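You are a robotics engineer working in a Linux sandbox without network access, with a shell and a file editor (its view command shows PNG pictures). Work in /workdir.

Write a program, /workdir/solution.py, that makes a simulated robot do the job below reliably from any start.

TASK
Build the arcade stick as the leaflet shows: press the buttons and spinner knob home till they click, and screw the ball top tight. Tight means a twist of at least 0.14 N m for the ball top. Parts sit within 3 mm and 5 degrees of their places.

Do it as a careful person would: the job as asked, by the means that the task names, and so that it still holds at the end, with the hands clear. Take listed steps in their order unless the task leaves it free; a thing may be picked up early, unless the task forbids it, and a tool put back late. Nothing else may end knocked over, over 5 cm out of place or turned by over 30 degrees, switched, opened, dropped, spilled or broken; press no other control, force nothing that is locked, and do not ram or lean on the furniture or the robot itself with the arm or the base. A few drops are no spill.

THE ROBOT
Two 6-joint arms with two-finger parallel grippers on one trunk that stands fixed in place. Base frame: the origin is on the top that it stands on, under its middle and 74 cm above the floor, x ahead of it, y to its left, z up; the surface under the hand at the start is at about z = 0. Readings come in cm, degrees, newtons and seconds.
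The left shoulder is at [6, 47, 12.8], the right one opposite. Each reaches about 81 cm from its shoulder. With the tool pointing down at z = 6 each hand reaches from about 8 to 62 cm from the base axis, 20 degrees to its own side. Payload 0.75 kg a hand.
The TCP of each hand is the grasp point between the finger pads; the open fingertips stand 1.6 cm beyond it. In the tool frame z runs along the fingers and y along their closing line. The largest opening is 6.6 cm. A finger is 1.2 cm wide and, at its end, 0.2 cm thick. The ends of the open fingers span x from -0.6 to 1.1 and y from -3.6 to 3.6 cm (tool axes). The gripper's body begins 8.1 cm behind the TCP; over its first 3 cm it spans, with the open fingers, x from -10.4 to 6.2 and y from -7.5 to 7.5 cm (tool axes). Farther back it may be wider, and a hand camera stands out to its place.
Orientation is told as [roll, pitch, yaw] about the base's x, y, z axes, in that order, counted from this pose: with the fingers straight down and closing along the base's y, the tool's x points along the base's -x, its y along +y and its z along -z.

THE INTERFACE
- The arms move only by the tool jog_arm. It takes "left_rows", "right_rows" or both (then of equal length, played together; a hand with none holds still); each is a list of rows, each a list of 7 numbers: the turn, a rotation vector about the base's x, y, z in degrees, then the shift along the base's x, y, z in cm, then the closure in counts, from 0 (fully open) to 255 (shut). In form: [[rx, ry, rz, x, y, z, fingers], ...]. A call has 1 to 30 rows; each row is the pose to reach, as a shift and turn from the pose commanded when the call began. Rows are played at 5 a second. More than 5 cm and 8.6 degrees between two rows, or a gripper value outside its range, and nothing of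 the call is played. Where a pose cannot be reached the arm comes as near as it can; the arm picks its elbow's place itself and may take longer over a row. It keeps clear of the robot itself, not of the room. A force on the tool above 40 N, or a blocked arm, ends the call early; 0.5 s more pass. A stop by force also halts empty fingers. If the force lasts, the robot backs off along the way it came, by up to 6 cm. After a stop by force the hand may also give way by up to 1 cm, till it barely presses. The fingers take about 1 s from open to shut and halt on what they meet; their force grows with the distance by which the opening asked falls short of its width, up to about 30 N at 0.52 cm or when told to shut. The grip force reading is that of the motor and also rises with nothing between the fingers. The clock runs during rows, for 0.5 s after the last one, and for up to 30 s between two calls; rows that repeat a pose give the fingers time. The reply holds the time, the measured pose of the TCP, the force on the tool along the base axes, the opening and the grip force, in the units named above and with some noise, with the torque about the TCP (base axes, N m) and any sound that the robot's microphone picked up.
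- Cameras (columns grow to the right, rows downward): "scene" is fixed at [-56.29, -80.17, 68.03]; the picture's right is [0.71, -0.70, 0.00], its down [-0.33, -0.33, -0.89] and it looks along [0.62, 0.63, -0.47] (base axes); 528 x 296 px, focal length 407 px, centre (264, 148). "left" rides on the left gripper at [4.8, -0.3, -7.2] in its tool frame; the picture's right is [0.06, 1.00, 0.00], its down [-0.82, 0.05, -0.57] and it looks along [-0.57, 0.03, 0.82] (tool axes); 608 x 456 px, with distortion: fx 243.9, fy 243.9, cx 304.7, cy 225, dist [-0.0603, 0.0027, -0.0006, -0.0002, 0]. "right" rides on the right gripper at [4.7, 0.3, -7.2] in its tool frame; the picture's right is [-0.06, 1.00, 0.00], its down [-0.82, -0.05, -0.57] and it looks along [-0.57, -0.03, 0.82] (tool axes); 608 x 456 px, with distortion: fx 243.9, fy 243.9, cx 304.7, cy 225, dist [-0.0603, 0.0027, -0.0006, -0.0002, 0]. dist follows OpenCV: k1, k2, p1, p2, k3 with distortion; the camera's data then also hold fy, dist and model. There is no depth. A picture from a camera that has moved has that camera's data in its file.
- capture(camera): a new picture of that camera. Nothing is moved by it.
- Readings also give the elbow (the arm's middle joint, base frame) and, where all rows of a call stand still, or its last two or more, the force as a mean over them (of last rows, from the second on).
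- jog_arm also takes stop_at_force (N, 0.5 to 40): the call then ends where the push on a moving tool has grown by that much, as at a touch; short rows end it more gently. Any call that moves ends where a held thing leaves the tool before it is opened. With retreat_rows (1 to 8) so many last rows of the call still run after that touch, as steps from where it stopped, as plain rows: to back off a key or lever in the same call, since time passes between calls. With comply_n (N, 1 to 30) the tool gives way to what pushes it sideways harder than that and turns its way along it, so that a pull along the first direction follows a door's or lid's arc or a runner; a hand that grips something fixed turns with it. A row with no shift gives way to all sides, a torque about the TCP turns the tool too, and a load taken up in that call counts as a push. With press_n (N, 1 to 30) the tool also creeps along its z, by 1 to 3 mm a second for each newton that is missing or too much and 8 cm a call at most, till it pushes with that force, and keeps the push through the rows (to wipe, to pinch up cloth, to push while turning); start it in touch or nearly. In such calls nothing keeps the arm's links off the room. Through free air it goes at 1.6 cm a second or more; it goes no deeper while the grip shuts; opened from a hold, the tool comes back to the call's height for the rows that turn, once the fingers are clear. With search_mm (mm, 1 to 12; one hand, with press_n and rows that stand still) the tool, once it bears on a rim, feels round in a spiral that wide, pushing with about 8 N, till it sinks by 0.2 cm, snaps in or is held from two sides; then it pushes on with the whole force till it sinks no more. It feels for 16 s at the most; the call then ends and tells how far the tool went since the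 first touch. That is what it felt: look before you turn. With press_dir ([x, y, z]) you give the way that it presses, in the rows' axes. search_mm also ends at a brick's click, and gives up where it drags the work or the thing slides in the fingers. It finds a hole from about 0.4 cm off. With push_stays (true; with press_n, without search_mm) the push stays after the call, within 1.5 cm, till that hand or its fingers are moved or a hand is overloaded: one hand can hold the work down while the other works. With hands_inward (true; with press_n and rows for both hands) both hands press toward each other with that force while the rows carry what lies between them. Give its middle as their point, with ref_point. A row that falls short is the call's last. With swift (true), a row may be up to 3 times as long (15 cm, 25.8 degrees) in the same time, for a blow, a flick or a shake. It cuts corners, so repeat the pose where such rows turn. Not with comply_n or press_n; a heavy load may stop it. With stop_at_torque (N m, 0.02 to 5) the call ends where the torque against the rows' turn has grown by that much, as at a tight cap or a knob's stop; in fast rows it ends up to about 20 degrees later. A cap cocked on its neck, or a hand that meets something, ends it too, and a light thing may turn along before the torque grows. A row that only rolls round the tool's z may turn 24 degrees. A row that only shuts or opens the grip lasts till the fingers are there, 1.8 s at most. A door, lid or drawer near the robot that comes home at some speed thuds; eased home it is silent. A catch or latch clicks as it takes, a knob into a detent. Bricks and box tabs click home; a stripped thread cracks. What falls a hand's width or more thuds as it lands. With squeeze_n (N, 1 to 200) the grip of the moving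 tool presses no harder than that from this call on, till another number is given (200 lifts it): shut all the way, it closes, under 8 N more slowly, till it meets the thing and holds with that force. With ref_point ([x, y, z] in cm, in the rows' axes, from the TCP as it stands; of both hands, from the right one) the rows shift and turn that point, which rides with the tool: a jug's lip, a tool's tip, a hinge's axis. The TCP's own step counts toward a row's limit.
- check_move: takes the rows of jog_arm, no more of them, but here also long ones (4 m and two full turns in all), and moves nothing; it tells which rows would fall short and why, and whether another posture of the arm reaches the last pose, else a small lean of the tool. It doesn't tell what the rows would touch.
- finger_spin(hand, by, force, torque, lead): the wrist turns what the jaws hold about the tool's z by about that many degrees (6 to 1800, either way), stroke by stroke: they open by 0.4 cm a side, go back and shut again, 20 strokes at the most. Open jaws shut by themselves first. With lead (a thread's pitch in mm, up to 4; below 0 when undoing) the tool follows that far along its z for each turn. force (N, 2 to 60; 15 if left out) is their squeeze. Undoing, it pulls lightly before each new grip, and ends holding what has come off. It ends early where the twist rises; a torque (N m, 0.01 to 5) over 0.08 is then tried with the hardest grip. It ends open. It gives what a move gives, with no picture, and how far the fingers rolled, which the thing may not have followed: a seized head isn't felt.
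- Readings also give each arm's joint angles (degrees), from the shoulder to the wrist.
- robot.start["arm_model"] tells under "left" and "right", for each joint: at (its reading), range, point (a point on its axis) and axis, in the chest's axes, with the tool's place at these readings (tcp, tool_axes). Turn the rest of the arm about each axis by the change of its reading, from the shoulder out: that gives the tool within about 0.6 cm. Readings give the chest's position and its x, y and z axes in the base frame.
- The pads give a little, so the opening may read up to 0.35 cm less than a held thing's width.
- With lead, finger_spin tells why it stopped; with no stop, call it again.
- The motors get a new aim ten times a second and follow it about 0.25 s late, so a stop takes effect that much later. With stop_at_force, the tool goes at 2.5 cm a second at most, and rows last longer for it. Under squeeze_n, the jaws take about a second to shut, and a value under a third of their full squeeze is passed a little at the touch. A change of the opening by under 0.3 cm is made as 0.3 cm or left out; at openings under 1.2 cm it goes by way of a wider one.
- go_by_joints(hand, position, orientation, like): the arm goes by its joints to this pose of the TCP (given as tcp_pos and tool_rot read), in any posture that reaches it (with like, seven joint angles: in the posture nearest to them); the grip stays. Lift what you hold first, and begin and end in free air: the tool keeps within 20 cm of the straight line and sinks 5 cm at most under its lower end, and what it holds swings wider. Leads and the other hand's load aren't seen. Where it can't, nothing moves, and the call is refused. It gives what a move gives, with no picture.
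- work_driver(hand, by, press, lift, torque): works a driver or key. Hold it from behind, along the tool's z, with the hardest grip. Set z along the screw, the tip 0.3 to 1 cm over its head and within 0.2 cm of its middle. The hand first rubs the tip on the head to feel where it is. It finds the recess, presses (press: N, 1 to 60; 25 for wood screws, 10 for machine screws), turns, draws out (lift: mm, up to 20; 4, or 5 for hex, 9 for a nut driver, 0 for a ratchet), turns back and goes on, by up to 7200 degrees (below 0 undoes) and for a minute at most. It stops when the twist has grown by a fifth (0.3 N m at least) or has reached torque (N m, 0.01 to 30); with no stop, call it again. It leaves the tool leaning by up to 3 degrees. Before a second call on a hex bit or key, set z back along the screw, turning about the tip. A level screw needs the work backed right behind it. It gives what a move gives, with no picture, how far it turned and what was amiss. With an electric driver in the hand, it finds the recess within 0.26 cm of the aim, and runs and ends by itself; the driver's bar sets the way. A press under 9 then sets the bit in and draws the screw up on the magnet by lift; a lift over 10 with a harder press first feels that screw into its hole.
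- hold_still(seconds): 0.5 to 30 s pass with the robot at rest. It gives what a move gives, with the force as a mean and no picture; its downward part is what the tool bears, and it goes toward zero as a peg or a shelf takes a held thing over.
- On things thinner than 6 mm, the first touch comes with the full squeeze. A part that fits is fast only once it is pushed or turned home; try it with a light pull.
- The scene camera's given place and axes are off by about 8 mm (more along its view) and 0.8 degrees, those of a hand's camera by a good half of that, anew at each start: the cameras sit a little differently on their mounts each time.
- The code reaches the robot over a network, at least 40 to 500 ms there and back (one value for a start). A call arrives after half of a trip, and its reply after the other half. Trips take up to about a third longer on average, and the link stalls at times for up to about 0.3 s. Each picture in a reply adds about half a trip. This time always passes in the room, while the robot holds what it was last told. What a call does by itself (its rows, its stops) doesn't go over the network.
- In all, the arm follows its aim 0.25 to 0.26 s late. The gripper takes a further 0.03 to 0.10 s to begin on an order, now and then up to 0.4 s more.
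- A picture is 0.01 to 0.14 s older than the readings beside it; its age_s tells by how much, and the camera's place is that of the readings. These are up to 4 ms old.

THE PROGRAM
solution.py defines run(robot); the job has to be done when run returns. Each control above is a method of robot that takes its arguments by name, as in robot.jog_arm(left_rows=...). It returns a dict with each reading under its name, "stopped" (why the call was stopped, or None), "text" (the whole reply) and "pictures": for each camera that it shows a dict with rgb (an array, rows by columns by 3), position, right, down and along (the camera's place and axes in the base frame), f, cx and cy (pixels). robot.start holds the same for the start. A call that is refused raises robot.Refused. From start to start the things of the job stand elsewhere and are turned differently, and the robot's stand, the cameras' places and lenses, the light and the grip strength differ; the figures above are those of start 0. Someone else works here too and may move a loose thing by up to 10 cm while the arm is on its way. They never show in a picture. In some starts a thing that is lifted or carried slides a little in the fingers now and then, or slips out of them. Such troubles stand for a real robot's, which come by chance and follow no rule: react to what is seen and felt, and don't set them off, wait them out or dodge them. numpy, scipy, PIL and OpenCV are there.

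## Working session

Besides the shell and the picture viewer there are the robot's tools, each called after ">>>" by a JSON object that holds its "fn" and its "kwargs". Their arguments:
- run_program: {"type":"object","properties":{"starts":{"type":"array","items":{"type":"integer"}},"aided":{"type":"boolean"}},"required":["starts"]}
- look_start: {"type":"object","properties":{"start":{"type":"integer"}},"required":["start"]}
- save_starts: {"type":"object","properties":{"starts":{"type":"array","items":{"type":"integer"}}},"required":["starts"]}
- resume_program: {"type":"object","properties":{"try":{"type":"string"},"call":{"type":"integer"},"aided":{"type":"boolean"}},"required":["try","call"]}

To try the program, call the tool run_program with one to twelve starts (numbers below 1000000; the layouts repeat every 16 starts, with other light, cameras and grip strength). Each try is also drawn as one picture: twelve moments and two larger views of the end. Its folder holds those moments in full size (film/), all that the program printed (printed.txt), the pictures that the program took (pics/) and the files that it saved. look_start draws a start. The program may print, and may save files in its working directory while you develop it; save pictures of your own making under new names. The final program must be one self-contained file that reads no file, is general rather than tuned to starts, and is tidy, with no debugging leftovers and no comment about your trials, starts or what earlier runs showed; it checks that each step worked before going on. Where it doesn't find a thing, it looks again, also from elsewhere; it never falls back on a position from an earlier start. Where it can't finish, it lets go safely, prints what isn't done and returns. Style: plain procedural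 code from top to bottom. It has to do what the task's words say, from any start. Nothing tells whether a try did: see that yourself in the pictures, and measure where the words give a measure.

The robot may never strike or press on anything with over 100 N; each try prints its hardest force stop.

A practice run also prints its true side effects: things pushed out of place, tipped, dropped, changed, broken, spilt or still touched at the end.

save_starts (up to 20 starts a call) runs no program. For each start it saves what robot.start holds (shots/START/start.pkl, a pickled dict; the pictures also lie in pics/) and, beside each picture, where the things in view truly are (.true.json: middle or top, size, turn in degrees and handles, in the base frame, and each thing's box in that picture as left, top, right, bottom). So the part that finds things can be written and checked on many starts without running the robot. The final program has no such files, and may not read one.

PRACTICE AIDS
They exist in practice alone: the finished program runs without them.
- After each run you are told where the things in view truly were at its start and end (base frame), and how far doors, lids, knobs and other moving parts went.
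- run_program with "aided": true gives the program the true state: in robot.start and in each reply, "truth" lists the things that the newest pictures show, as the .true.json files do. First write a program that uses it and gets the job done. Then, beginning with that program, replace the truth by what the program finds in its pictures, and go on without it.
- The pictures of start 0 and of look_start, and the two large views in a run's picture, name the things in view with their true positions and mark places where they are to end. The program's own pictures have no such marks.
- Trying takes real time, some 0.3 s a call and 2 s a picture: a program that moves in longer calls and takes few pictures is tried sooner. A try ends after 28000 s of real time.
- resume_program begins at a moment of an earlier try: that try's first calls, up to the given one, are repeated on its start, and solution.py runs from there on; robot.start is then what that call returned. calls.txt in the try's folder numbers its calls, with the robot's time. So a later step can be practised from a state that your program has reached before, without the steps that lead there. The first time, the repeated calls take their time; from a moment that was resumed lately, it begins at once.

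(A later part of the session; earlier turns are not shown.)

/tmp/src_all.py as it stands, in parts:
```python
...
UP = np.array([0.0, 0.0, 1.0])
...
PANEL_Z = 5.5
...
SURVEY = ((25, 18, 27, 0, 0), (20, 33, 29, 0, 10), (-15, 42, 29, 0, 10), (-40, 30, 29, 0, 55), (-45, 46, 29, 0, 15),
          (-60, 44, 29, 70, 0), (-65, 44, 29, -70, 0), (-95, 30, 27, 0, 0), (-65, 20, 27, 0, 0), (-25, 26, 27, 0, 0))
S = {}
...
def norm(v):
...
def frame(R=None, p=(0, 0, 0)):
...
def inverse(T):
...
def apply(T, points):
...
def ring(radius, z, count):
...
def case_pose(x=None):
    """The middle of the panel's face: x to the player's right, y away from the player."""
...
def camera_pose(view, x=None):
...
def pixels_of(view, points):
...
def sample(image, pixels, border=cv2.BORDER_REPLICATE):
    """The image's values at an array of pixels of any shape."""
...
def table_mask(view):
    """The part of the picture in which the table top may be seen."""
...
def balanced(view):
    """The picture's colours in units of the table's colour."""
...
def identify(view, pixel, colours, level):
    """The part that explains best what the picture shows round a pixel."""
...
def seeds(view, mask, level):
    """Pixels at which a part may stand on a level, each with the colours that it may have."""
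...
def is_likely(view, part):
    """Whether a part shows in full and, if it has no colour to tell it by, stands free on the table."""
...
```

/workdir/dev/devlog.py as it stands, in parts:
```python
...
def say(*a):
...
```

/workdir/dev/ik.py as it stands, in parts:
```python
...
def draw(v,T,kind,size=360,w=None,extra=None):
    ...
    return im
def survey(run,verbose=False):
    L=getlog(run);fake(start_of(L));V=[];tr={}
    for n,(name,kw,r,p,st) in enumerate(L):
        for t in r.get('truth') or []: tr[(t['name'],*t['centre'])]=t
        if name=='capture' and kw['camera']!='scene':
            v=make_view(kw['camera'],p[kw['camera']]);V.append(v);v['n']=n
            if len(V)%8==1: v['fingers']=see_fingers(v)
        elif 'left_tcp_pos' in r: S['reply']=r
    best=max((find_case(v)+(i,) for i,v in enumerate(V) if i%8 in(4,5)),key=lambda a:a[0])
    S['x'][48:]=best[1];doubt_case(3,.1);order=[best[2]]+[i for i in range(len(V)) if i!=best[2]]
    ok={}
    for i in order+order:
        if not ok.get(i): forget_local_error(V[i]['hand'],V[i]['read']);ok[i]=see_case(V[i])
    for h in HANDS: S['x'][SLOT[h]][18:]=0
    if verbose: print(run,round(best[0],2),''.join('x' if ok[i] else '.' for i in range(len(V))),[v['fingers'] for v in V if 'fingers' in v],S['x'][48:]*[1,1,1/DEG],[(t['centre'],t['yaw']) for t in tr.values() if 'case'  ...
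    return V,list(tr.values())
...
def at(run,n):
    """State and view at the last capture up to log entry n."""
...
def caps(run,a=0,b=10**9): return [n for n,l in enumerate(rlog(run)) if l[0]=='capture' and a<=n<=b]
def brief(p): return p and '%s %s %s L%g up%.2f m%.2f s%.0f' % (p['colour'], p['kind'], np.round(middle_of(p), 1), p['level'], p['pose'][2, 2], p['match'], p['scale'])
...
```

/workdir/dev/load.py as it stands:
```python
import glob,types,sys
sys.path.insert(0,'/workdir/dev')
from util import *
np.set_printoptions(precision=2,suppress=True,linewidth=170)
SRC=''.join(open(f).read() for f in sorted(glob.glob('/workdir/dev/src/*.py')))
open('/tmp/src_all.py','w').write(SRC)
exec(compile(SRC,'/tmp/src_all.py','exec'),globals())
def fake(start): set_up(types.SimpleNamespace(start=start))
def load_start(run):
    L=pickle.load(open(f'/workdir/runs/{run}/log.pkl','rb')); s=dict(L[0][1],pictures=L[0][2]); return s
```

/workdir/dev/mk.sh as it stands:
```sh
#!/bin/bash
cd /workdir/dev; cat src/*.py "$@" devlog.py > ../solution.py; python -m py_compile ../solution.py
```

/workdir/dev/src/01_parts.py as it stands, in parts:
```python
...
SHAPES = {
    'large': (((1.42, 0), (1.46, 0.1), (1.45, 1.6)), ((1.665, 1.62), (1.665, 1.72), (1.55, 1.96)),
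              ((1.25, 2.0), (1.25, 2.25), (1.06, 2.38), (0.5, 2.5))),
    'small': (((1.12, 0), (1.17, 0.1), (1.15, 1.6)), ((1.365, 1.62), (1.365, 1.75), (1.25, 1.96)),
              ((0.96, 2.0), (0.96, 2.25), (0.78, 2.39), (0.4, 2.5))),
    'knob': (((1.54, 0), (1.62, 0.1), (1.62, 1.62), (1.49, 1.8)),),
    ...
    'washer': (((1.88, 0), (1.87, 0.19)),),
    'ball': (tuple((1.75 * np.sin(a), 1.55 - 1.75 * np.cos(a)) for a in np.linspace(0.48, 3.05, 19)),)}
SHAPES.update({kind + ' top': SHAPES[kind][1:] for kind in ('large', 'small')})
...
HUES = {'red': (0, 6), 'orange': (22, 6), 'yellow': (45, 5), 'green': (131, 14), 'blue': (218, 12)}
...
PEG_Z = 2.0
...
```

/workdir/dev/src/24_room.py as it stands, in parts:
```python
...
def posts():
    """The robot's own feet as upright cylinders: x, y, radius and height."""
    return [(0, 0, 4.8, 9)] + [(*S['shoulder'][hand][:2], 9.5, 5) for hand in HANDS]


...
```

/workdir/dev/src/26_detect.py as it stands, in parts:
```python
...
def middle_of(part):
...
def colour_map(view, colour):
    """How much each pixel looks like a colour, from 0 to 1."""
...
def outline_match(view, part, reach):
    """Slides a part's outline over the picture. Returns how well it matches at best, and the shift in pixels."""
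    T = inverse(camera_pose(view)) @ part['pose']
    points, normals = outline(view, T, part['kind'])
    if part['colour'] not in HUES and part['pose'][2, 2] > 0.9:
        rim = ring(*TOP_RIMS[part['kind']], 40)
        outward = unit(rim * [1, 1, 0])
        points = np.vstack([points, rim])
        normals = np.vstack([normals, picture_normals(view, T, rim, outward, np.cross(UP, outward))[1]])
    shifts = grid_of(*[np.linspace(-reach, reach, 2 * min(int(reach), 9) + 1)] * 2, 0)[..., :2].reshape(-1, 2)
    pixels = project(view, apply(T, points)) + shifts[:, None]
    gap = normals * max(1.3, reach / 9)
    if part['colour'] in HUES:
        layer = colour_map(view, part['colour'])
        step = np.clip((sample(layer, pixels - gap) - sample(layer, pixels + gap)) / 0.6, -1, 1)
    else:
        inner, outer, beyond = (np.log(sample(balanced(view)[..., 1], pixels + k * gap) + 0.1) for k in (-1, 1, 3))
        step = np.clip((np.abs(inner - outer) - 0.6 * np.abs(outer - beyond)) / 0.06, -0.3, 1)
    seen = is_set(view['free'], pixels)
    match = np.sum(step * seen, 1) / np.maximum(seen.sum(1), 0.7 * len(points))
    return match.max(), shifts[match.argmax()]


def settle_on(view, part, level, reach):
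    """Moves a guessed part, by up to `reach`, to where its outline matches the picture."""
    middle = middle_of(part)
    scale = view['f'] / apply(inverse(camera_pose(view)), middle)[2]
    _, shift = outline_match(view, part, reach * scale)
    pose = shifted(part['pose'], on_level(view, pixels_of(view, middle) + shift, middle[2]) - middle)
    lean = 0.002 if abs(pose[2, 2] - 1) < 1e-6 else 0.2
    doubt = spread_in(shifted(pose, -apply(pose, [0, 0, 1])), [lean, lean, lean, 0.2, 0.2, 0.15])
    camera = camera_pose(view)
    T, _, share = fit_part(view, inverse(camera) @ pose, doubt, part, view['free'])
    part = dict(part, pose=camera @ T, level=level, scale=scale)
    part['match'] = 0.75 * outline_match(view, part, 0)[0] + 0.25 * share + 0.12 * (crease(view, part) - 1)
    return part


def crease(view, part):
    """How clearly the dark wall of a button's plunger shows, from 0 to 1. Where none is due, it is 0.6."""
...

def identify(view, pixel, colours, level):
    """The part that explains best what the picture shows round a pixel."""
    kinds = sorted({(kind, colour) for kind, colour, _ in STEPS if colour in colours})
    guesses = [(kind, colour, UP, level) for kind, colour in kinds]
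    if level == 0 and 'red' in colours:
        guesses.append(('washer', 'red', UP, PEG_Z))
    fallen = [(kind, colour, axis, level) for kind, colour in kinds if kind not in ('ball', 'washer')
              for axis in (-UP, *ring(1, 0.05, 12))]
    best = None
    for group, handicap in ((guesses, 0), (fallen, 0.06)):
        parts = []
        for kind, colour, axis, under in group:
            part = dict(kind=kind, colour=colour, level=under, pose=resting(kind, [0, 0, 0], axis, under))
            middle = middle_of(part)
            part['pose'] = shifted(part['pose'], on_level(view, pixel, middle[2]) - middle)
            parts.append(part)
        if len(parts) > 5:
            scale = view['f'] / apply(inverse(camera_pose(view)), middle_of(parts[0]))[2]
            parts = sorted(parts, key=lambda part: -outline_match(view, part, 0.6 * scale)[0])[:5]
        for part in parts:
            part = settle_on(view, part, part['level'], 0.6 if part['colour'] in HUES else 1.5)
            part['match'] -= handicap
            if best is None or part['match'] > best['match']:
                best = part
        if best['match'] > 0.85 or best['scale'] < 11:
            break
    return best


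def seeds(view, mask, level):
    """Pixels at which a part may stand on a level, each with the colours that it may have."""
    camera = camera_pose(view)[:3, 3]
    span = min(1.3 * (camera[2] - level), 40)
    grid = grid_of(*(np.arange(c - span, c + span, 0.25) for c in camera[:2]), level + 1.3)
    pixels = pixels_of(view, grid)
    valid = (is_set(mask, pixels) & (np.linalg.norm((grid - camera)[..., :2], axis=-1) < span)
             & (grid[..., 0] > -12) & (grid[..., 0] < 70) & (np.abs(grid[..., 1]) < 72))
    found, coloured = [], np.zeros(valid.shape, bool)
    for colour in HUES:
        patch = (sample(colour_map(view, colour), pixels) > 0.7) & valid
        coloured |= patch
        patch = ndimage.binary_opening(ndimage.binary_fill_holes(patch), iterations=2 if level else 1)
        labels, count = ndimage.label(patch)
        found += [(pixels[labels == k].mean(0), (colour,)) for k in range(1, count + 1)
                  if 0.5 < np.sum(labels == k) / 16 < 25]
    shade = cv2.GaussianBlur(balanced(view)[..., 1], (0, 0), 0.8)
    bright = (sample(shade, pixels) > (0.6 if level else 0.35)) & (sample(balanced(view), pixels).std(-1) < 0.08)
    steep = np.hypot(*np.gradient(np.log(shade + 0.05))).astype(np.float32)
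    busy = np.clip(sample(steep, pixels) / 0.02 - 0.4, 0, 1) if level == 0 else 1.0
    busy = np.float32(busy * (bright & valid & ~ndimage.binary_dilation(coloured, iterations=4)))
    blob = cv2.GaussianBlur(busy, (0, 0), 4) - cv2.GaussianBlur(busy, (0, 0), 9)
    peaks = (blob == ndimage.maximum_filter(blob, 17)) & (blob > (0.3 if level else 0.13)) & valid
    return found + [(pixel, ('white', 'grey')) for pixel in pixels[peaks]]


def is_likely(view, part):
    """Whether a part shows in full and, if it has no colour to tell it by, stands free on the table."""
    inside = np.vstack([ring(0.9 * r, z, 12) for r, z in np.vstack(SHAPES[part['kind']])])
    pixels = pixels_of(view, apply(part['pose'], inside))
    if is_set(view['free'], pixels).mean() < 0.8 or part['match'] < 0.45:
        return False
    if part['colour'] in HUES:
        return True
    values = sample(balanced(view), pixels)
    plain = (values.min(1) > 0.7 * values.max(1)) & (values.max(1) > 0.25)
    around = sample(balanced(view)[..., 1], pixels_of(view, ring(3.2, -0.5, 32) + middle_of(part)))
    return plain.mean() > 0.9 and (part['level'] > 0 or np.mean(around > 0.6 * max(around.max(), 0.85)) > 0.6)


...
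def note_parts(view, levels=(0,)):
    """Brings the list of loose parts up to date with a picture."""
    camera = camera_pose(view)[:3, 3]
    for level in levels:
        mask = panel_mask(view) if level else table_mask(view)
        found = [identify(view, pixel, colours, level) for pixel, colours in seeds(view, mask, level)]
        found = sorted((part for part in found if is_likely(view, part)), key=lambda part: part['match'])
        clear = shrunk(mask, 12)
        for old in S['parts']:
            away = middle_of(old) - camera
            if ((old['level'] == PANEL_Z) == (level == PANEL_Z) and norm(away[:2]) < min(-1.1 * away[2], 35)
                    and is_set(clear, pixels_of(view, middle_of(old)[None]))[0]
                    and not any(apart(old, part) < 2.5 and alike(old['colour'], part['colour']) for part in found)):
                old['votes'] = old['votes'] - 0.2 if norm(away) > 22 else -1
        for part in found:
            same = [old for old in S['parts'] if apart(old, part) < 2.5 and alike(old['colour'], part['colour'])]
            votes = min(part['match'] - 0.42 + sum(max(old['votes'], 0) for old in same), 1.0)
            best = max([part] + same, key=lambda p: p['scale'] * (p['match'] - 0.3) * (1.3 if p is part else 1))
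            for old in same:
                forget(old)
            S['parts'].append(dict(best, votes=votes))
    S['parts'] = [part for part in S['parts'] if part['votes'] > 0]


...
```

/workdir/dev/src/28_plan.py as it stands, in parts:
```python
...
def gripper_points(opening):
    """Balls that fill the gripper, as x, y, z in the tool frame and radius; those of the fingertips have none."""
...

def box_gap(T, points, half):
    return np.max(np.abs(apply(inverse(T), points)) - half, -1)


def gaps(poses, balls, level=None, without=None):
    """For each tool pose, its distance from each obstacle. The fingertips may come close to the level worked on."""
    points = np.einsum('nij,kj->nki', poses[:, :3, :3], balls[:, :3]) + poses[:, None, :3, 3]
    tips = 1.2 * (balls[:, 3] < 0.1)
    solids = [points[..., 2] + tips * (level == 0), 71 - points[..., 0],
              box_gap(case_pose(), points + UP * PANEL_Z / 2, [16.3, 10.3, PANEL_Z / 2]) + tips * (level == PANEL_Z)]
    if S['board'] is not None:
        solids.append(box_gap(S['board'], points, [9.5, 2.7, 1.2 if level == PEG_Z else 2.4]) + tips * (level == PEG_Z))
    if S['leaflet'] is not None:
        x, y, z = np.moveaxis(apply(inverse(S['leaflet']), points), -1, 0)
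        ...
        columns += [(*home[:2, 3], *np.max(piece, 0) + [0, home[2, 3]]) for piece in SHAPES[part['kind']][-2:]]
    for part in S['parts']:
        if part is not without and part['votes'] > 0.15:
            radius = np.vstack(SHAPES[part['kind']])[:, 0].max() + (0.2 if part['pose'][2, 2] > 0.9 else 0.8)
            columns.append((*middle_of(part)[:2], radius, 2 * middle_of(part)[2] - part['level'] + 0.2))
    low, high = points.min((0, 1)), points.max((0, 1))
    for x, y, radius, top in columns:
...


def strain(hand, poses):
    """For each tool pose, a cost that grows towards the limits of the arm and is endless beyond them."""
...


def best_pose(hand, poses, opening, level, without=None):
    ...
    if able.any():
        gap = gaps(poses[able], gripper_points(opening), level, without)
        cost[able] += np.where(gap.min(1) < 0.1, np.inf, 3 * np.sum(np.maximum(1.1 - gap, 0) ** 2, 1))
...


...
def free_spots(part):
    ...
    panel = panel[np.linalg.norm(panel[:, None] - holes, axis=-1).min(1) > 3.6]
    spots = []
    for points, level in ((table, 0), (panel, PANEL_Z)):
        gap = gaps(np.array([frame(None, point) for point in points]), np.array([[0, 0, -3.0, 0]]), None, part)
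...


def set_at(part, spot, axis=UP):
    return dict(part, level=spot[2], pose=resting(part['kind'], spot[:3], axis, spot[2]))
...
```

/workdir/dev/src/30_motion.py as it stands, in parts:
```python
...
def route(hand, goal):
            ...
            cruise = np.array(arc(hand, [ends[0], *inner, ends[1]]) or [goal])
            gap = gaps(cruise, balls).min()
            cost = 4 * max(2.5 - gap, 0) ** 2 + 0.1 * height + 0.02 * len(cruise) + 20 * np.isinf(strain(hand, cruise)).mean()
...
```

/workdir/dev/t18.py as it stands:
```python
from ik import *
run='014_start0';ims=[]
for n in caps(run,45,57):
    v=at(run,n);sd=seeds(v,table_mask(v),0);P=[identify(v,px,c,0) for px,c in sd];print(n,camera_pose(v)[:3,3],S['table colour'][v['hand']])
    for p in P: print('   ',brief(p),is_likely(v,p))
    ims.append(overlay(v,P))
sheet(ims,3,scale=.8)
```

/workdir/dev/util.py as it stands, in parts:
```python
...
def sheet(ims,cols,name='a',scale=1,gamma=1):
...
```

View /workdir/pics/a.png

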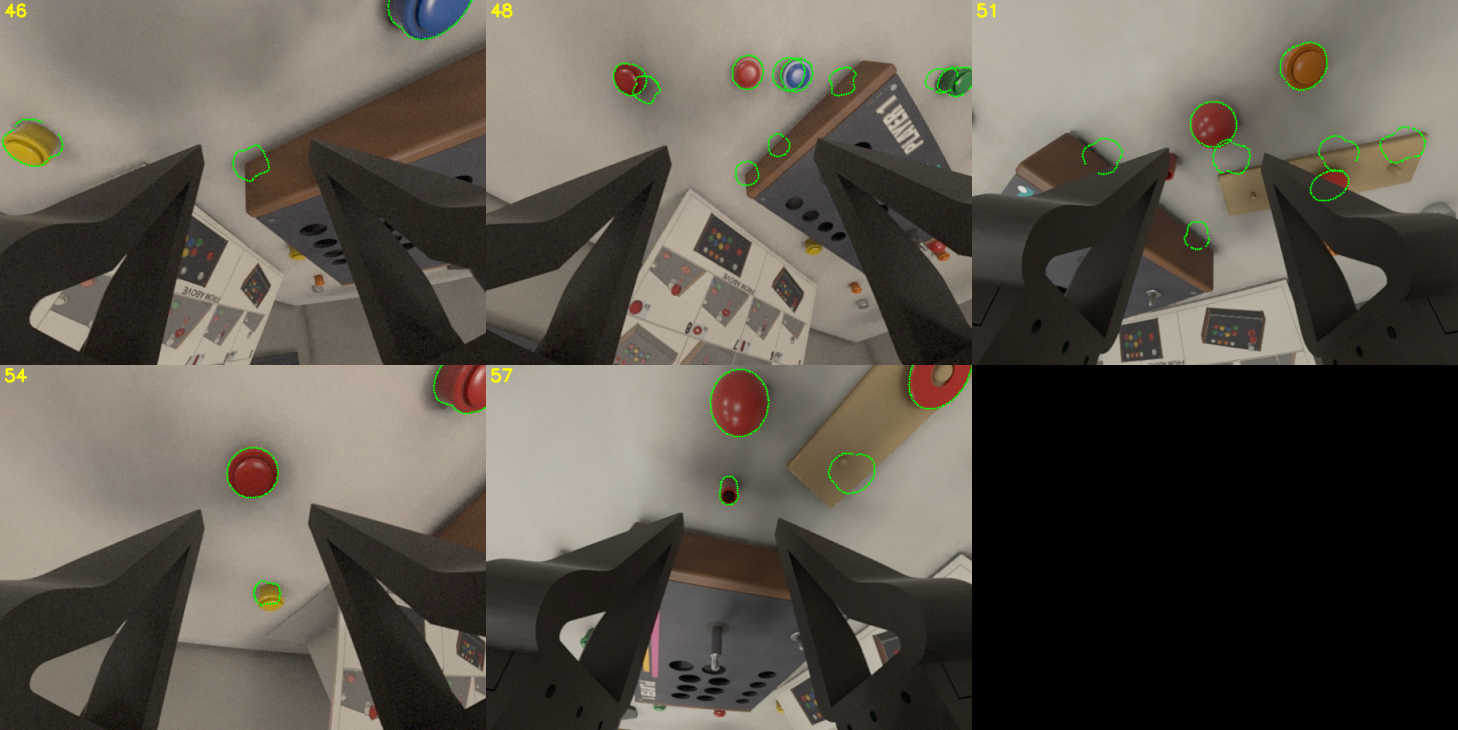

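```bash
cd /workdir/dev; python - <<'E'
s=open('src/26_detect.py').read()
s=s.replace("    gap = normals * max(1.3, reach / 9)\n","    gap = normals * max(1.3, reach / 9, 0.11 * view['f'] / T[2, 3])\n")
a=s.index("    part['match'] = 0.75");b=s.index('def identify')
s=s[:a]+'''    part['match'] = 0.75 * outline_match(view, part, 0)[0] + 0.25 * share - face_misfit(view, part)
    return part


def face_misfit(view, part):
    """How much speaks against a part in what lies inside its outline: a washer has a hole, a button a crease."""
    def on_ring(layer, radius, z):
        return sample(layer, pixels_of(view, apply(part['pose'], ring(radius, z, 24))))
    kind = part['kind']
    eye = apply(inverse(part['pose']), camera_pose(view)[:3, 3])
    if kind == 'washer':
        return 0.5 * np.mean(on_ring(colour_map(view, 'red'), 0.4, 0.2))
    if kind not in ('large', 'small') or eye[2] < 0.5 * norm(eye):
        return 0.06
    radius = SHAPES[kind][2][0][0]
    light = balanced(view).max(-1)
    wall = np.min([on_ring(light, radius + out, 2.05) for out in (-0.04, 0.04)], 0)
    beside = np.minimum(on_ring(light, radius - 0.25, 2.4), on_ring(light, radius + 0.27, 1.96))
    part['crease'] = np.median((1 - wall / beside)[ring(1, 0, 24) @ eye > 0])
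    return 0.2 * np.clip(1 - part['crease'] / 0.05, 0, 1) * np.clip(part['scale'] / 13, 0, 1) ** 2


'''+s[b:]
s=s.replace('''    busy = np.clip(sample(steep, pixels) / 0.02 - 0.4, 0, 1) if level == 0 else 1.0
''','''    busy = ndimage.binary_opening(bright, iterations=3) if level else np.clip(sample(steep, pixels) / 0.02 - 0.4, 0, 1)
''')
s=s.replace("    return plain.mean() > 0.9 and (part['level'] > 0 or np.mean(around > 0.6 * max(around.max(), 0.85)) > 0.6)",
"""    return plain.mean() > 0.9 and (part['level'] > 0 or (np.mean(around > 0.6 * max(around.max(), 0.85)) > 0.6
                                                         and room_at(middle_of(part)[None], 0, [])[0] > 1.2))""")
open('src/26_detect.py','w').write(s)
s=open('src/28_plan.py').read()
s=s.replace("def gaps(poses, balls, level=None, without=None):","def gaps(poses, balls, level, parts):")
s=s.replace('''    for part in S['parts']:
        if part is not without and part['votes'] > 0.15:
            radius = np.vstack(SHAPES[part['kind']])[:, 0].max() + (0.2 if part['pose'][2, 2] > 0.9 else 0.8)
            columns.append((*middle_of(part)[:2], radius, 2 * middle_of(part)[2] - part['level'] + 0.2))
''','''    for part in parts:
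        radius = np.vstack(SHAPES[part['kind']])[:, 0].max() + (0.2 if part['pose'][2, 2] > 0.9 else 0.8)
        columns.append((*middle_of(part)[:2], radius, 2 * middle_of(part)[2] - part['level'] + 0.2))
''')
s=s.replace('''def strain(''','''def others(without=None):
    """The loose parts that are surely there."""
    return [part for part in S['parts'] if part is not without and part['votes'] > (0 if part['colour'] in HUES else 0.3)]


def room_at(points, level, parts):
    """How far it is sideways from points on a level to the nearest obstacle."""
    poses = np.array([frame(None, [x, y, level]) for x, y in points[:, :2]])
    return np.delete(gaps(poses, np.array([[0, 0, -6.0 * (level > 0), 0]]), None, parts), [0, 2] if level else [0], 1).min(1)


def strain(''')
s=s.replace("gaps(poses[able], gripper_points(opening), level, without)","gaps(poses[able], gripper_points(opening), level, others(without))")
a=s.index("    spots = []\n");b=s.index("def set_at")
s=s[:a]+'''    spots = [np.c_[points[:, :2], np.full(len(points), level), room_at(points, level, others(part))]
             for points, level in ((table, 0), (panel, PANEL_Z))]
    return np.vstack([spots[0][spots[0][:, 3] > 3.5], spots[1][spots[1][:, 3] > 2.2]])


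'''+s[b:]
s=s.replace("np.array([[0, 0, -6.0 * (level > 0), 0]])","np.array([[0, 0, -20.0, 0]])")
# sideways distances: solids are taken as endless downwards
s=s.replace('''def box_gap(T, points, half):
    return np.max(np.abs(apply(inverse(T), points)) - half, -1)
''','''def box_gap(T, points, half_length, half_width, top):
    x, y, z = np.moveaxis(apply(inverse(T), points), -1, 0)
    return np.max([np.abs(x) - half_length, np.abs(y) - half_width, z - top], 0)
''')
s=s.replace("box_gap(case_pose(), points + UP * PANEL_Z / 2, [16.3, 10.3, PANEL_Z / 2])","box_gap(case_pose(), points, 16.3, 10.3, 0)")
s=s.replace("[9.5, 2.7, 1.2 if level == PEG_Z else 2.4])","9.5, 2.7, 1.2 if level == PEG_Z else 2.4)")
s=s.replace("frame(None, [x, y, level]) for x, y in points[:, :2]","frame(None, [x, y, 0]) for x, y in points[:, :2]").replace("np.array([[0, 0, -20.0, 0]])","np.zeros((1, 4))")
open('src/28_plan.py','w').write(s)
s=open('src/30_motion.py').read()
s=s.replace("gaps(cruise, balls)","gaps(cruise, balls, None, others())")
open('src/30_motion.py','w').write(s)
s=open('src/01_parts.py').read()
s=s.replace("(1.75 * np.sin(a), 1.55 - 1.75 * np.cos(a)) for a in np.linspace(0.48","(1.72 * np.sin(a), 1.55 - 1.72 * np.cos(a)) for a in np.linspace(0.45")
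open('src/01_parts.py','w').write(s)
E
sed -i "s/print('   ',brief(p),is_likely(v,p))/is_likely(v,p) and print('   ',brief(p),p.get('crease'))/; s/caps(run,45,57)/caps(run,45,57)+[17,19,21,35,37,39,41]/; s/P=\[identify(v,px,c,0) for px,c in sd\]/P=[identify(v,px,c,0) for px,c in sd if n>44 or len(c)>1]/; s/overlay(v,P)/overlay(v,[p for p in P if is_likely(v,p)])/; s/sheet(ims,3,scale=.8)/sheet(ims[5:],3,scale=.7)/" t18.py; python t18.py
```

```text
46 [ 33.57 -24.49  12.93] [123.59 112.8   98.87]
    yellow large [ 51.8 -26.    1.3] L0 up-0.99 m0.47 s18 None
48 [ 29.08 -26.05  25.49] [127.42 115.7  101.42]
    red large [ 29.5 -23.2   1.3] L0 up1.00 m0.82 s11 0.035010427
    red large [ 38.5 -33.1   1.2] L0 up1.00 m0.81 s11 0.15362239
    green large [12.9 -3.4  1.2] L0 up1.00 m0.67 s12 0.40009913
    blue large [ 26.2 -18.9   1.2] L0 up1.00 m0.60 s11 0.15617353
51 [22.31 31.47 15.54] [131.72 124.7  110.4 ]
    red ball [26.4 28.3  1.4] L0 up1.00 m0.91 s17 None
    orange small [26.7 35.4  1.2] L0 up1.00 m0.94 s20 0.32050005
54 [ 33.65 -35.31  13.94] [133.98 121.77 106.6 ]
    red large [ 38.6 -33.1   1.1] L0 up1.00 m0.87 s19 0.30589795
57 [25.86 28.01 15.45] [143.67 136.31 120.99]
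    red ball [26.3 28.4  1.5] L0 up1.00 m0.93 s22 None
    red sleeve [27.  23.1  1.2] L0 up1.00 m0.78 s17 None
17 [27.9  10.43 36.13] [153.59 146.75 131.6 ]
    white small [ 9.9 28.5  1.3] L0 up1.00 m0.87 s9 0.2251446
19 [ 3.43 21.54 34.26] [146.41 139.66 124.67]
21 [12.02 33.02 34.41] [133.57 126.78 113.54]
    white small [10.3 28.4  1.2] L0 up1.00 m0.90 s9 0.100734234
    grey knob [49.6 42.3  0.8] L0 up1.00 m0.86 s7 None
35 [ 33.7  -18.88  34.44] [118.24 107.72  94.09]
    grey knob [49.9  8.9  0.9] L0 up1.00 m0.53 s5 None
    white small [57.6  4.   1.2] L0 up1.00 m0.59 s5 -0.047757685
    white small [61.   8.5  1.2] L0 up1.00 m0.62 s5 0.012096167
    white small [65.5 -4.   1.3] L0 up1.00 m0.55 s5 -0.10075998
    white small [ 66.8 -37.3   1.2] L0 up1.00 m0.53 s8 -0.026198447
37 [23.42 -7.62 36.28] [130.18 118.59 103.54]
    white small [ 59.8 -11.2   1.3] L0 up1.00 m0.55 s5 -0.03159243
    white small [61.1  2.3  1.2] L0 up1.00 m0.61 s5 -0.037258327
39 [ 27.81 -10.46  36.1 ] [134.49 123.04 107.77]
41 [  3.39 -21.59  34.34] [131.42 119.9  104.95]
    white small [ 42.1 -15.5   1.3] L0 up1.00 m0.49 s8 -0.20222545
```

View /workdir/pics/a.png

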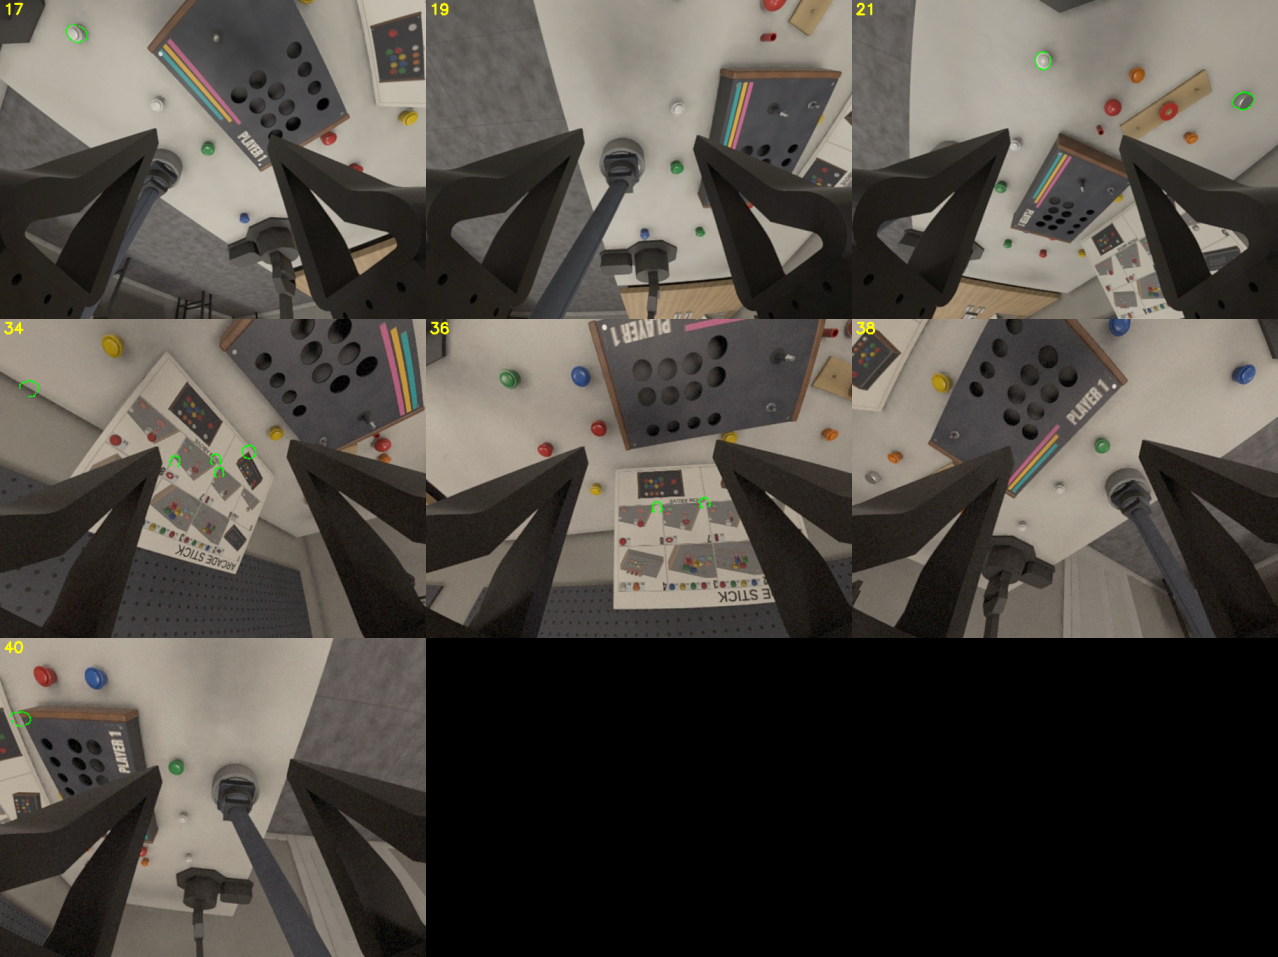

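```bash
cd /workdir/dev; cat >> ik.py <<'E'
def resurvey(run,first=0):
    ns=caps(run,first)[:2*len(SURVEY)];V=[at(run,n) for n in ns];at(run,ns[-1])
    import ik;ik.tour=lambda r:V;ik.survey_.__globals__['tour']=lambda r:V
    return V,survey_(0)
E
sed -i 's/^def survey(run,verbose=False):/survey_=survey\ndef survey(run,verbose=False):/' ik.py
cat > t19.py <<'E'
from ik import *
V,ok=resurvey(sys.argv[1]);ims=[]
for p in S['parts']: 
    if p['colour'] not in HUES: print(brief(p),round(p['votes'],2))
for v in V:
    for px,c in seeds(v,table_mask(v),0):
        if len(c)>1:
            p=identify(v,px,c,0)
            if is_likely(v,p) or norm(middle_of(p)[:2]-[12,11.3])<3:
                im=draw(v,inverse(camera_pose(v))@p['pose'],p['kind'],150,2.2,[px]);cv2.putText(im,'%s %.2f %d %.2f'%(p['kind'],p['match'],is_likely(v,p),p.get('crease',9)),(2,12),0,.4,(255,255,0));cv2.putText(im,'%d %s'%(v['n'],middle_of(p)[:2]),(2,145),0,.4,(255,255,0));ims.append(im)
sheet(ims,10)
E
python t19.py 014_start0
```

```text
grey knob [51.  43.5  0.8] L0 up1.00 m0.86 s7 1.0
white small [ 5.9 -1.4  1.2] L0 up1.00 m0.62 s6 0.24
white small [10.8 29.5  1.2] L0 up1.00 m0.89 s9 1.0
white small [13.  12.6  1.2] L0 up1.00 m0.69 s9 0.8
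grey knob [11.7  9.4  0.9] L0 up1.00 m0.56 s5 0.14
```

View /workdir/pics/a.png

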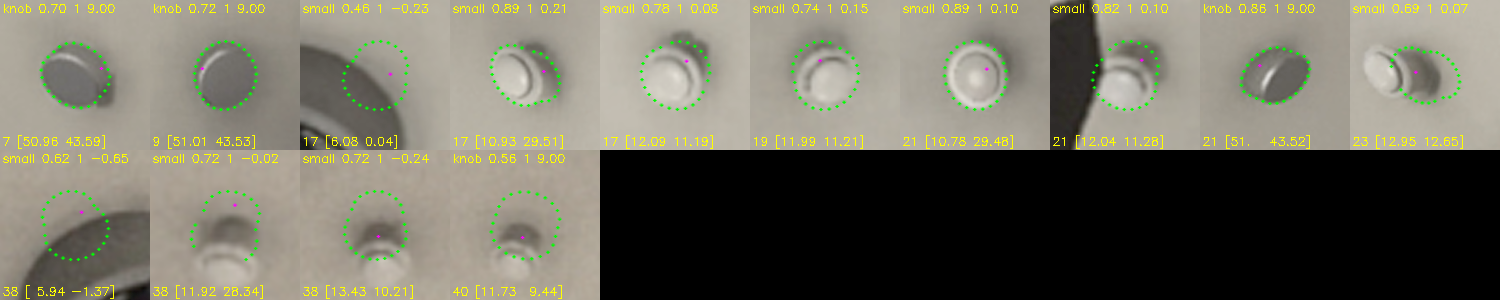

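```bash
cd /workdir/dev; python - <<'E'
s=open('src/26_detect.py').read()
s=s.replace('''    if part['colour'] not in HUES and part['pose'][2, 2] > 0.9:
''','''    count = len(points)
    if part['colour'] not in HUES and part['pose'][2, 2] > 0.9:
''')
s=s.replace('''        step = np.clip((np.abs(inner - outer) - 0.6 * np.abs(outer - beyond)) / 0.06, -0.3, 1)
''','''        signed = (np.arange(len(points)) >= count) & (part['colour'] == 'white')
        step = np.where(signed, inner - outer, np.abs(inner - outer)) - 0.6 * np.abs(outer - beyond)
        step = np.clip(step / 0.06, -0.3, 1)
''')
s=s.replace('''    scale = view['f'] / apply(inverse(camera_pose(view)), middle)[2]
    _, shift = outline_match(view, part, reach * scale)
''','''    away = apply(inverse(camera_pose(view)), middle)
    _, shift = outline_match(view, part, reach * view['f'] / away[2])
''')
s=s.replace("level=level, scale=scale)","level=level, scale=view['f'] / norm(away))")
s=s.replace("np.clip(part['scale'] / 13, 0, 1) ** 2","np.clip(part['scale'] / 13, 0.7 * (part['colour'] == 'white'), 1) ** 2")
s=s.replace('''            best = max([part] + same, key=lambda p: p['scale'] * (p['match'] - 0.3) * (1.3 if p is part else 1))
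''','''            best = part if part['scale'] > CLOSE else max([part] + same, key=lambda p: p['scale'] * (p['match'] - 0.4))
''')
s=s.replace("best['scale'] < 11","best['scale'] < 9.5")
s=s.replace("old['votes'] = old['votes'] - 0.2 if norm(away) > 22 else -1","old['votes'] = old['votes'] - 0.2 if norm(away) > view['f'] / CLOSE else -1")
open('src/26_detect.py','w').write(s)
for f in('40_look','50_work'):
    s=open(f'src/{f}.py').read().replace("['scale'] < 11","['scale'] < CLOSE");open(f'src/{f}.py','w').write(s)
s=open('src/01_parts.py').read().replace("TIGHT =","CLOSE = 12\nTIGHT =");open('src/01_parts.py','w').write(s)
s=open('src/24_room.py').read().replace("(0, 0, 4.8, 9)","(0, 0, 5.3, 9)");open('src/24_room.py','w').write(s)
E
python t19.py 014_start0; ./mk.sh
```

```text
grey knob [51.  43.5  0.8] L0 up1.00 m0.86 s5 1.0
white small [10.8 29.5  1.2] L0 up1.00 m0.89 s7 1.0
white small [12.  11.3  1.3] L0 up1.00 m0.82 s6 1.0
```

>>> {"fn": "run_program", "kwargs": {"starts": [0], "aided": true}}

```text
start 0: the program ran to its end; ended at 1196 s after 609 calls; force stops 1, the hardest at 53 N; side effects: none; picture: runs/015_start0/film.png
truly, at the start (base frame, cm): arcade stick case middle [29.8, 2.0, 4.6], turned -90.0 degrees; shaft sleeve middle [27.0, 23.0, 1.3], turned 143.0 degrees; dust washer middle [36.9, 33.2, 2.1], turned -113.0 degrees; large arcade button middle [35.9, -19.2, 1.2], turned -164.0 degrees; large arcade button middle [12.8, -3.4, 1.2], turned 25.0 degrees; large arcade button middle [52.4, -26.3, 1.2], turned 15.0 degrees; large arcade button middle [25.9, -18.9, 1.2], turned 171.0 degrees; large arcade button middle [4.1, -30.6, 1.2], turned -28.0 degrees; large arcade button middle [43.6, 7.7, 1.2],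 turned 101.0 degrees; large arcade button middle [23.1, -32.0, 1.2], turned 27.0 degrees; large arcade button middle [38.1, -33.2, 1.2], turned 86.0 degrees; small arcade button middle [10.9, 29.5, 1.2], turned -159.0 degrees; small arcade button middle [26.7, 35.3, 1.2], turned -54.0 degrees; small arcade button middle [47.1, 31.3, 1.2], turned -7.0 degrees; small arcade button middle [12.0, 11.3, 1.2], turned -17.0 degrees; spinner knob middle [51.2, 43.3, 0.9], turned 29.0 degrees
truly, at the end (base frame, cm): arcade stick case middle [29.8, 2.0, 4.6], turned -90.0 degrees; dust washer middle [36.9, 33.2, 2.1], turned -113.0 degrees; large arcade button middle [30.0, 2.8, 5.2], turned -165.0 degrees; large arcade button middle [26.1, 2.8, 5.2], turned 73.0 degrees; large arcade button middle [27.5, -4.5, 5.2], turned 133.0 degrees; large arcade button middle [31.4, -4.5, 5.2], turned 162.0 degrees; large arcade button middle [27.5, -0.8, 5.2], turned 23.0 degrees; large arcade button middle [31.4, -0.8, 5.2], turned 41.0 degrees; large arcade button middle [30.8, -8.2, 5.2], turned 50.0 degrees; large arcade button middle [26.9, -8.2, 5.2], turned 105.0 degrees; small arcade button middle [44.1, 4.8, 1.3], turned 94.0 degrees; small arcade button middle [26.7, 35.3, 1.2], turned -54.0 degrees; small arcade button middle [47.1, 31.3, 1.2], turned -7.0 degrees; small arcade button middle [44.1, 1.2, 1.2], turned 62.0 degrees; spinner knob middle [51.2, 43.3, 0.9], turned 29.0 degrees; ball top middle [26.3, 28.3, 1.6], turned 87.0 degrees
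Not done: white small at ('back', 0)
Not done: orange small at ('back', 1)
Not done: orange small at ('back', 2)
Not done: white small at ('back', 3)
Not done: grey knob at knob
Not done: red sleeve at sleeve
Not done: red washer at washer
Not done: red ball at ball
```

```bash
cd /workdir/runs/015_start0; grep -v '^    [a-z]' say.txt | cut -c1-170 | sed -n '1,52p'; echo ...; grep -n 'do_step' say.txt | cut -c1-100
```

```text
44 99s survey True [ 29.97   2.03 270.36] [50.12  1.47] [36.85 33.32] 
44 99s choose ('large', 'red', ('far', 0)) red large [ 36.2 -19.2   1.2] L0 up1.00 m0.86 s6 v1.0
44 99s plan_carry ('right', 'tilt', 14, 'roll', 17, -4, None) 1.2
54 132s pick_up OK 3.15 red large [ 36.2 -19.1   1.2] L0 up1.00 m0.89 s18 v1.0 ('large', [35.3, -19.6, 4.7], 1)
56 137s see_held ok [0.96 0.95] [ 0.44 -0.    1.07] lean 1.2 ('large', [30.3, 2.8, 10.3], 2)
59 140s see_held ok [0.92 0.92] [0.45 0.   1.06] lean 0.3 ('large', [30.1, 2.9, 7.8], 1)
       63 jog_arm {'press_n': 4, 'search_mm': 3} the right tool went since the first touch: [-0.03, 0.01, -1.09] stopped in row 3 (right hand): it sank and bears again, o
64 150s see_held ok [0.62 0.6 ] [0.45 0.01 1.13] lean 1.1 ('large', [30.0, 2.8, 5.7], 5)
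64 150s enter OK [-1.16  0.04  1.16]
68 156s see_seated OK [0.22 0.03 1.  ] ('large', [30.0, 2.8, 5.3], 0)
       76 jog_arm {'press_n': 20} heard: snap
80 177s press_home OK
81 177s see_seated OK [0.11 0.02 1.  ] ('large', [30.0, 2.8, 5.2], 0)
81 177s do_step ===== OK ('large', 'red', ('far', 0))
81 177s choose ('large', 'yellow', ('far', 1)) yellow large [43.8  7.8  1.2] L0 up1.00 m0.91 s7 v1.0
81 177s plan_carry ('left', 'tilt', 7, 'roll', 46, 2, None) 1.4
92 198s pick_up OK 3.15 yellow large [43.8  7.8  1.1] L0 up1.00 m0.80 s17 v1.0 ('large', [43.4, 8.1, 4.7], 2)
94 203s see_held ok [0.87 0.89] [0.38 0.01 0.78] lean 2.4 ('large', [31.6, -1.1, 10.2], 2)
97 205s see_held ok [0.87 0.9 ] [0.37 0.01 0.77] lean 0.0 ('large', [31.3, -0.8, 8.0], 0)
       101 jog_arm {'press_n': 4, 'search_mm': 3} the left tool went since the first touch: [-0.03, 0.12, -0.91] stopped in row 3 (left hand): it sank and bears again, or
102 215s see_held ok [0.42 0.62] [0.39 0.01 0.72] lean 0.7 ('large', [31.4, -0.8, 5.9], 1)
102 215s enter OK [-0.83  0.04  0.73]
106 221s see_seated OK [0.26 0.02 1.  ] ('large', [31.4, -0.8, 5.3], 0)
       114 jog_arm {'press_n': 20} heard: snap
118 242s press_home OK
119 242s see_seated OK [0.13 0.01 1.  ] ('large', [31.4, -0.8, 5.2], 0)
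119 242s do_step ===== OK ('large', 'yellow', ('far', 1))
119 242s choose ('large', 'green', ('near', 0)) green large [13.1 -3.5  1.2] L0 up1.00 m0.85 s7 v1.0
119 242s plan_carry ('left', 'tilt', 0, 'roll', 2, 35, None) 0.1
129 258s pick_up OK 3.15 green large [13.  -3.5  1.2] L0 up1.00 m0.87 s16 v1.0 ('large', [12.7, -3.0, 4.6], 2)
131 262s see_held ok [0.92 0.92] [0.34 0.   0.94] lean 1.3 ('large', [26.1, 2.4, 11.1], 2)
134 266s see_held ok [0.77 0.78] [0.33 0.01 0.96] lean 0.4 ('large', [26.1, 2.7, 7.8], 1)
       138 jog_arm {'press_n': 4, 'search_mm': 3} the left tool went since the first touch: [-0.1, 0.1, -1.09] stopped in row 3 (left hand): it sank and bears again, or i
139 272s see_held ok [0.59 0.7 ] [ 0.2  -0.02  0.99] lean 0.7 ('large', [26.1, 2.8, 5.7], 2)
139 272s enter OK [-1.16  0.08  0.69]
143 278s see_seated OK [0.27 0.01 1.  ] ('large', [26.1, 2.8, 5.3], 0)
       151 jog_arm {'press_n': 20} heard: snap
155 298s press_home OK
156 298s see_seated OK [0.12 0.01 0.98] ('large', [26.1, 2.8, 5.2], 0)
156 298s do_step ===== OK ('large', 'green', ('near', 0))
156 298s choose ('large', 'blue', ('near', 1)) blue large [  4.5 -30.7   1.2] L0 up1.00 m0.88 s7 v0.8
156 298s plan_carry ('right', 'tilt', 0, 'roll', 5, 85, None) 4.6
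166 320s pick_up OK 3.15 blue large [  4.6 -30.7   1.3] L0 up1.00 m0.83 s17 v1.0 ('large', [4.3, -31.0, 4.2], 1)
168 325s see_held ok [0.9  0.91] [ 0.34 -0.01  1.2 ] lean 1.3 ('large', [27.4, -0.3, 9.8], 1)
171 328s see_held ok [0.9 0.9] [ 0.35 -0.01  1.15] lean 0.6 ('large', [27.6, -0.8, 7.0], 0)
       175 jog_arm {'press_n': 4, 'search_mm': 3} the right tool went since the first touch: [0.03, -0.12, -1.32] stopped in row 3 (right hand): it sank and bears again, 
176 337s see_held ok [0.72 0.78] [ 0.35 -0.01  1.15] lean 1.6 ('large', [27.5, -0.8, 5.4], 1)
176 337s enter OK [-1.28  0.16  1.59]
180 342s see_seated OK [0.16 0.   0.86] ('large', [27.5, -0.8, 5.3], 0)
       188 jog_arm {'press_n': 20} heard: snap
192 364s press_home OK
193 364s see_seated OK [-0.01  0.01  0.8 ] ('large', [27.5, -0.8, 5.2], 0)
...
30:81 177s do_step ===== OK ('large', 'red', ('far', 0))
43:119 242s do_step ===== OK ('large', 'yellow', ('far', 1))
56:156 298s do_step ===== OK ('large', 'green', ('near', 0))
69:193 364s do_step ===== OK ('large', 'blue', ('near', 1))
97:272 536s do_step ===== OK ('large', 'blue', ('far', 2))
111:308 607s do_step ===== OK ('large', 'green', ('far', 3))
129:366 708s do_step ===== OK ('large', 'yellow', ('near', 2))
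150:415 793s do_step ===== OK ('large', 'red', ('near', 3))
249:608 1191s do_step ===== FAIL ('small', 'white', ('back', 0))
```

```bash
cd /workdir/runs/015_start0; cat > /workdir/dev/sy <<'E'
#!/bin/bash
# sy run from to : compact log
grep -v '^    [a-z]' /workdir/runs/$1/say.txt | awk -v a=${2:-0} -v b=${3:-99999} '{n=$1+0; if(n>=a&&n<=b||n==0)print}' | sed 's/  */ /g; s/the [a-z]* tool went since the first touch/went/; s/stopped in row [0-9]* ([a-z]* hand)/stop/; s/jog_arm //; s/ [0-9]*s / /' | tr -d "'" | cut -c1-${4:-150}
E
chmod +x /workdir/dev/sy; /workdir/dev/sy 015_start0 194 272; echo; /workdir/dev/sy 015_start0 309 500 | grep -v 'see_held ok\|see_seated OK\|press_home OK\|snap' | head -60
```

```text
235 survey True [ 29.96 2.02 270.38] [50.12 1.47] [36.85 33.32] 
235 choose (large, blue, (far, 2)) blue large [ 26.2 -18.8 1.2] L0 up1.00 m0.87 s7 v1.0
235 plan_carry (right, tilt, 0, roll, 25, 11, None) 0.1
245 pick_up OK 3.15 blue large [ 26.3 -18.8 1.1] L0 up1.00 m0.97 s18 v1.0 (large, [25.6, -19.4, 4.7], 1)
247 see_held ok [0.88 0.89] [ 0.41 -0.01 1.02] lean 1.3 (large, [31.7, -4.2, 10.6], 2)
250 see_held ok [0.91 0.91] [ 0.4 -0. 1.01] lean 0.2 (large, [31.6, -4.5, 7.8], 0)
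 254 {press_n: 4, search_mm: 3} went: [-0.01, -0.03, -1.07] stop: it sank and bears again, or is held from two sides; the commanded pose is now the me
255 see_held ok [0.7 0.72] [0.4 0. 1.01] lean 0.3 (large, [31.4, -4.5, 5.6], 1)
255 enter OK [-1.18 0.07 0.28]
259 see_seated OK [0.23 0.01 0.94] (large, [31.4, -4.5, 5.3], 0)
 267 {press_n: 20} heard: snap
271 press_home OK
272 see_seated OK [0.08 0.01 1. ] (large, [31.4, -4.5, 5.2], 0)
272 do_step ===== OK (large, blue, (far, 2))
272 choose (large, green, (far, 3)) green large [ 23.5 -32. 1.2] L0 up1.00 m0.86 s7 v1.0
272 plan_carry (right, tilt, 0, roll, -1, 3, None) 0.0

319 pick_up OK 3.15 yellow large [ 52.7 -26. 1.1] L0 up1.00 m1.00 s16 v1.0 (large, [52.0, -26.3, 4.7], 2)
329 choose (large, yellow, (near, 2)) yellow large [ 46. -36. 1.2] L0 up1.00 m1.00 s6 v1.0
329 plan_carry (right, tilt, 7, roll, 5, -13, None) 3.6
339 pick_up OK 3.15 yellow large [ 46.1 -35.9 1.1] L0 up1.00 m0.94 s18 v1.0 (large, [45.2, -36.2, 4.8], 1)
 348 {press_n: 4, search_mm: 3} went: [0.03, -0.08, -0.74] stop: it sank and bears again, or is held from two sides; the commanded pose is now the mea
349 keep_case_in_sight ok (134, 106)
349 enter OK [-0.76 0.19 1.2 ]
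366 do_step ===== OK (large, yellow, (near, 2))
366 choose (large, red, (near, 3)) red large [ 38.4 -33. 1.2] L0 up1.00 m0.83 s11 v1.0
366 plan_carry (right, tilt, 7, roll, -3, -21, None) 1.3
376 pick_up OK 3.15 red large [ 38.6 -33.1 1.1] L0 up1.00 m0.92 s17 v1.0 (large, [37.6, -33.5, 4.7], 1)
 385 {press_n: 4, search_mm: 3} went: [-0.04, -0.36, -1.08] stop: it sank and bears again, or is held from two sides; the commanded pose is now the me
386 keep_case_in_sight ok (118, 91)
386 enter FAIL [-1.18 0.56 17.29]
393 keep_case_in_sight ok (137, 113)
 397 {press_n: 4, search_mm: 3} went: [-0.09, -0.19, -1.15] stop: it sank and bears again, or is held from two sides; the commanded pose is now the me
398 keep_case_in_sight ok (112, 84)
398 enter OK [-1.05 0.09 0.29]
415 do_step ===== OK (large, red, (near, 3))
415 choose (small, white, (back, 0)) white small [12. 11.1 1.2] L0 up1.00 m0.89 s7 v1.0
415 plan_carry (left, tilt, 7, roll, 1, 5, None) 0.6
426 pick_up OK 2.58 white small [12. 11.3 1.4] L0 up1.00 m0.75 s17 v1.0 (small, [12.0, 11.7, 4.8], 1)
428 keep_case_in_sight FAIL (132, 56)
428 enter FAIL 0
431 keep_case_in_sight FAIL (140, 63)
431 enter FAIL 0
434 keep_case_in_sight FAIL (142, 58)
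434 enter FAIL 0
445 choose (small, white, (back, 0)) white small [44. 4. 1.3] L0 up1.00 m0.75 s6 v1.0
445 plan_carry (left, tilt, 14, roll, 49, 5, None) 2.3
449 look_near (left, array([44.04, 4. , 1.29]), white)
449 pick_up FAIL 6.57 None (small, [43.9, 3.8, 1.2], 0)
449 choose (small, white, (back, 0)) white small [10.9 29.4 1.2] L0 up1.00 m0.92 s7 v1.0
449 plan_carry (left, tilt, 7, roll, 4, 5, None) 0.6
458 pick_up OK 2.58 white small [10.9 29.5 1.3] L0 up1.00 m0.78 s15 v1.0 (small, [10.8, 30.0, 4.2], 1)
460 keep_case_in_sight FAIL (136, 61)
460 enter FAIL 0
463 keep_case_in_sight FAIL (137, 60)
463 enter FAIL 0
466 keep_case_in_sight FAIL (128, 57)
466 enter FAIL 0
476 choose (small, white, (back, 0)) white small [44. 10. 1.4] L0 up1.00 m0.78 s6 v1.0
476 plan_carry (left, tilt, 0, roll, 34, 5, None) 2.0
479 pick_up FAIL 4.18 None (small, [43.8, 9.8, 1.2], 0)
479 choose (small, white, (back, 0)) white small [44.1 4. 1.2] L0 up1.00 m0.81 s14 v0.8
479 plan_carry (left, tilt, 14, roll, 49, 5, None) 3.1
489 pick_up OK 2.55 white small [44.1 4. 1.2] L0 up1.00 m0.81 s14 v0.8 (small, [43.8, 4.2, 4.5], 2)
491 keep_case_in_sight FAIL (135, 60)
491 enter FAIL 0
494 keep_case_in_sight FAIL (130, 55)
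494 enter FAIL 0
497 keep_case_in_sight FAIL (138, 71)
497 enter FAIL 0
```

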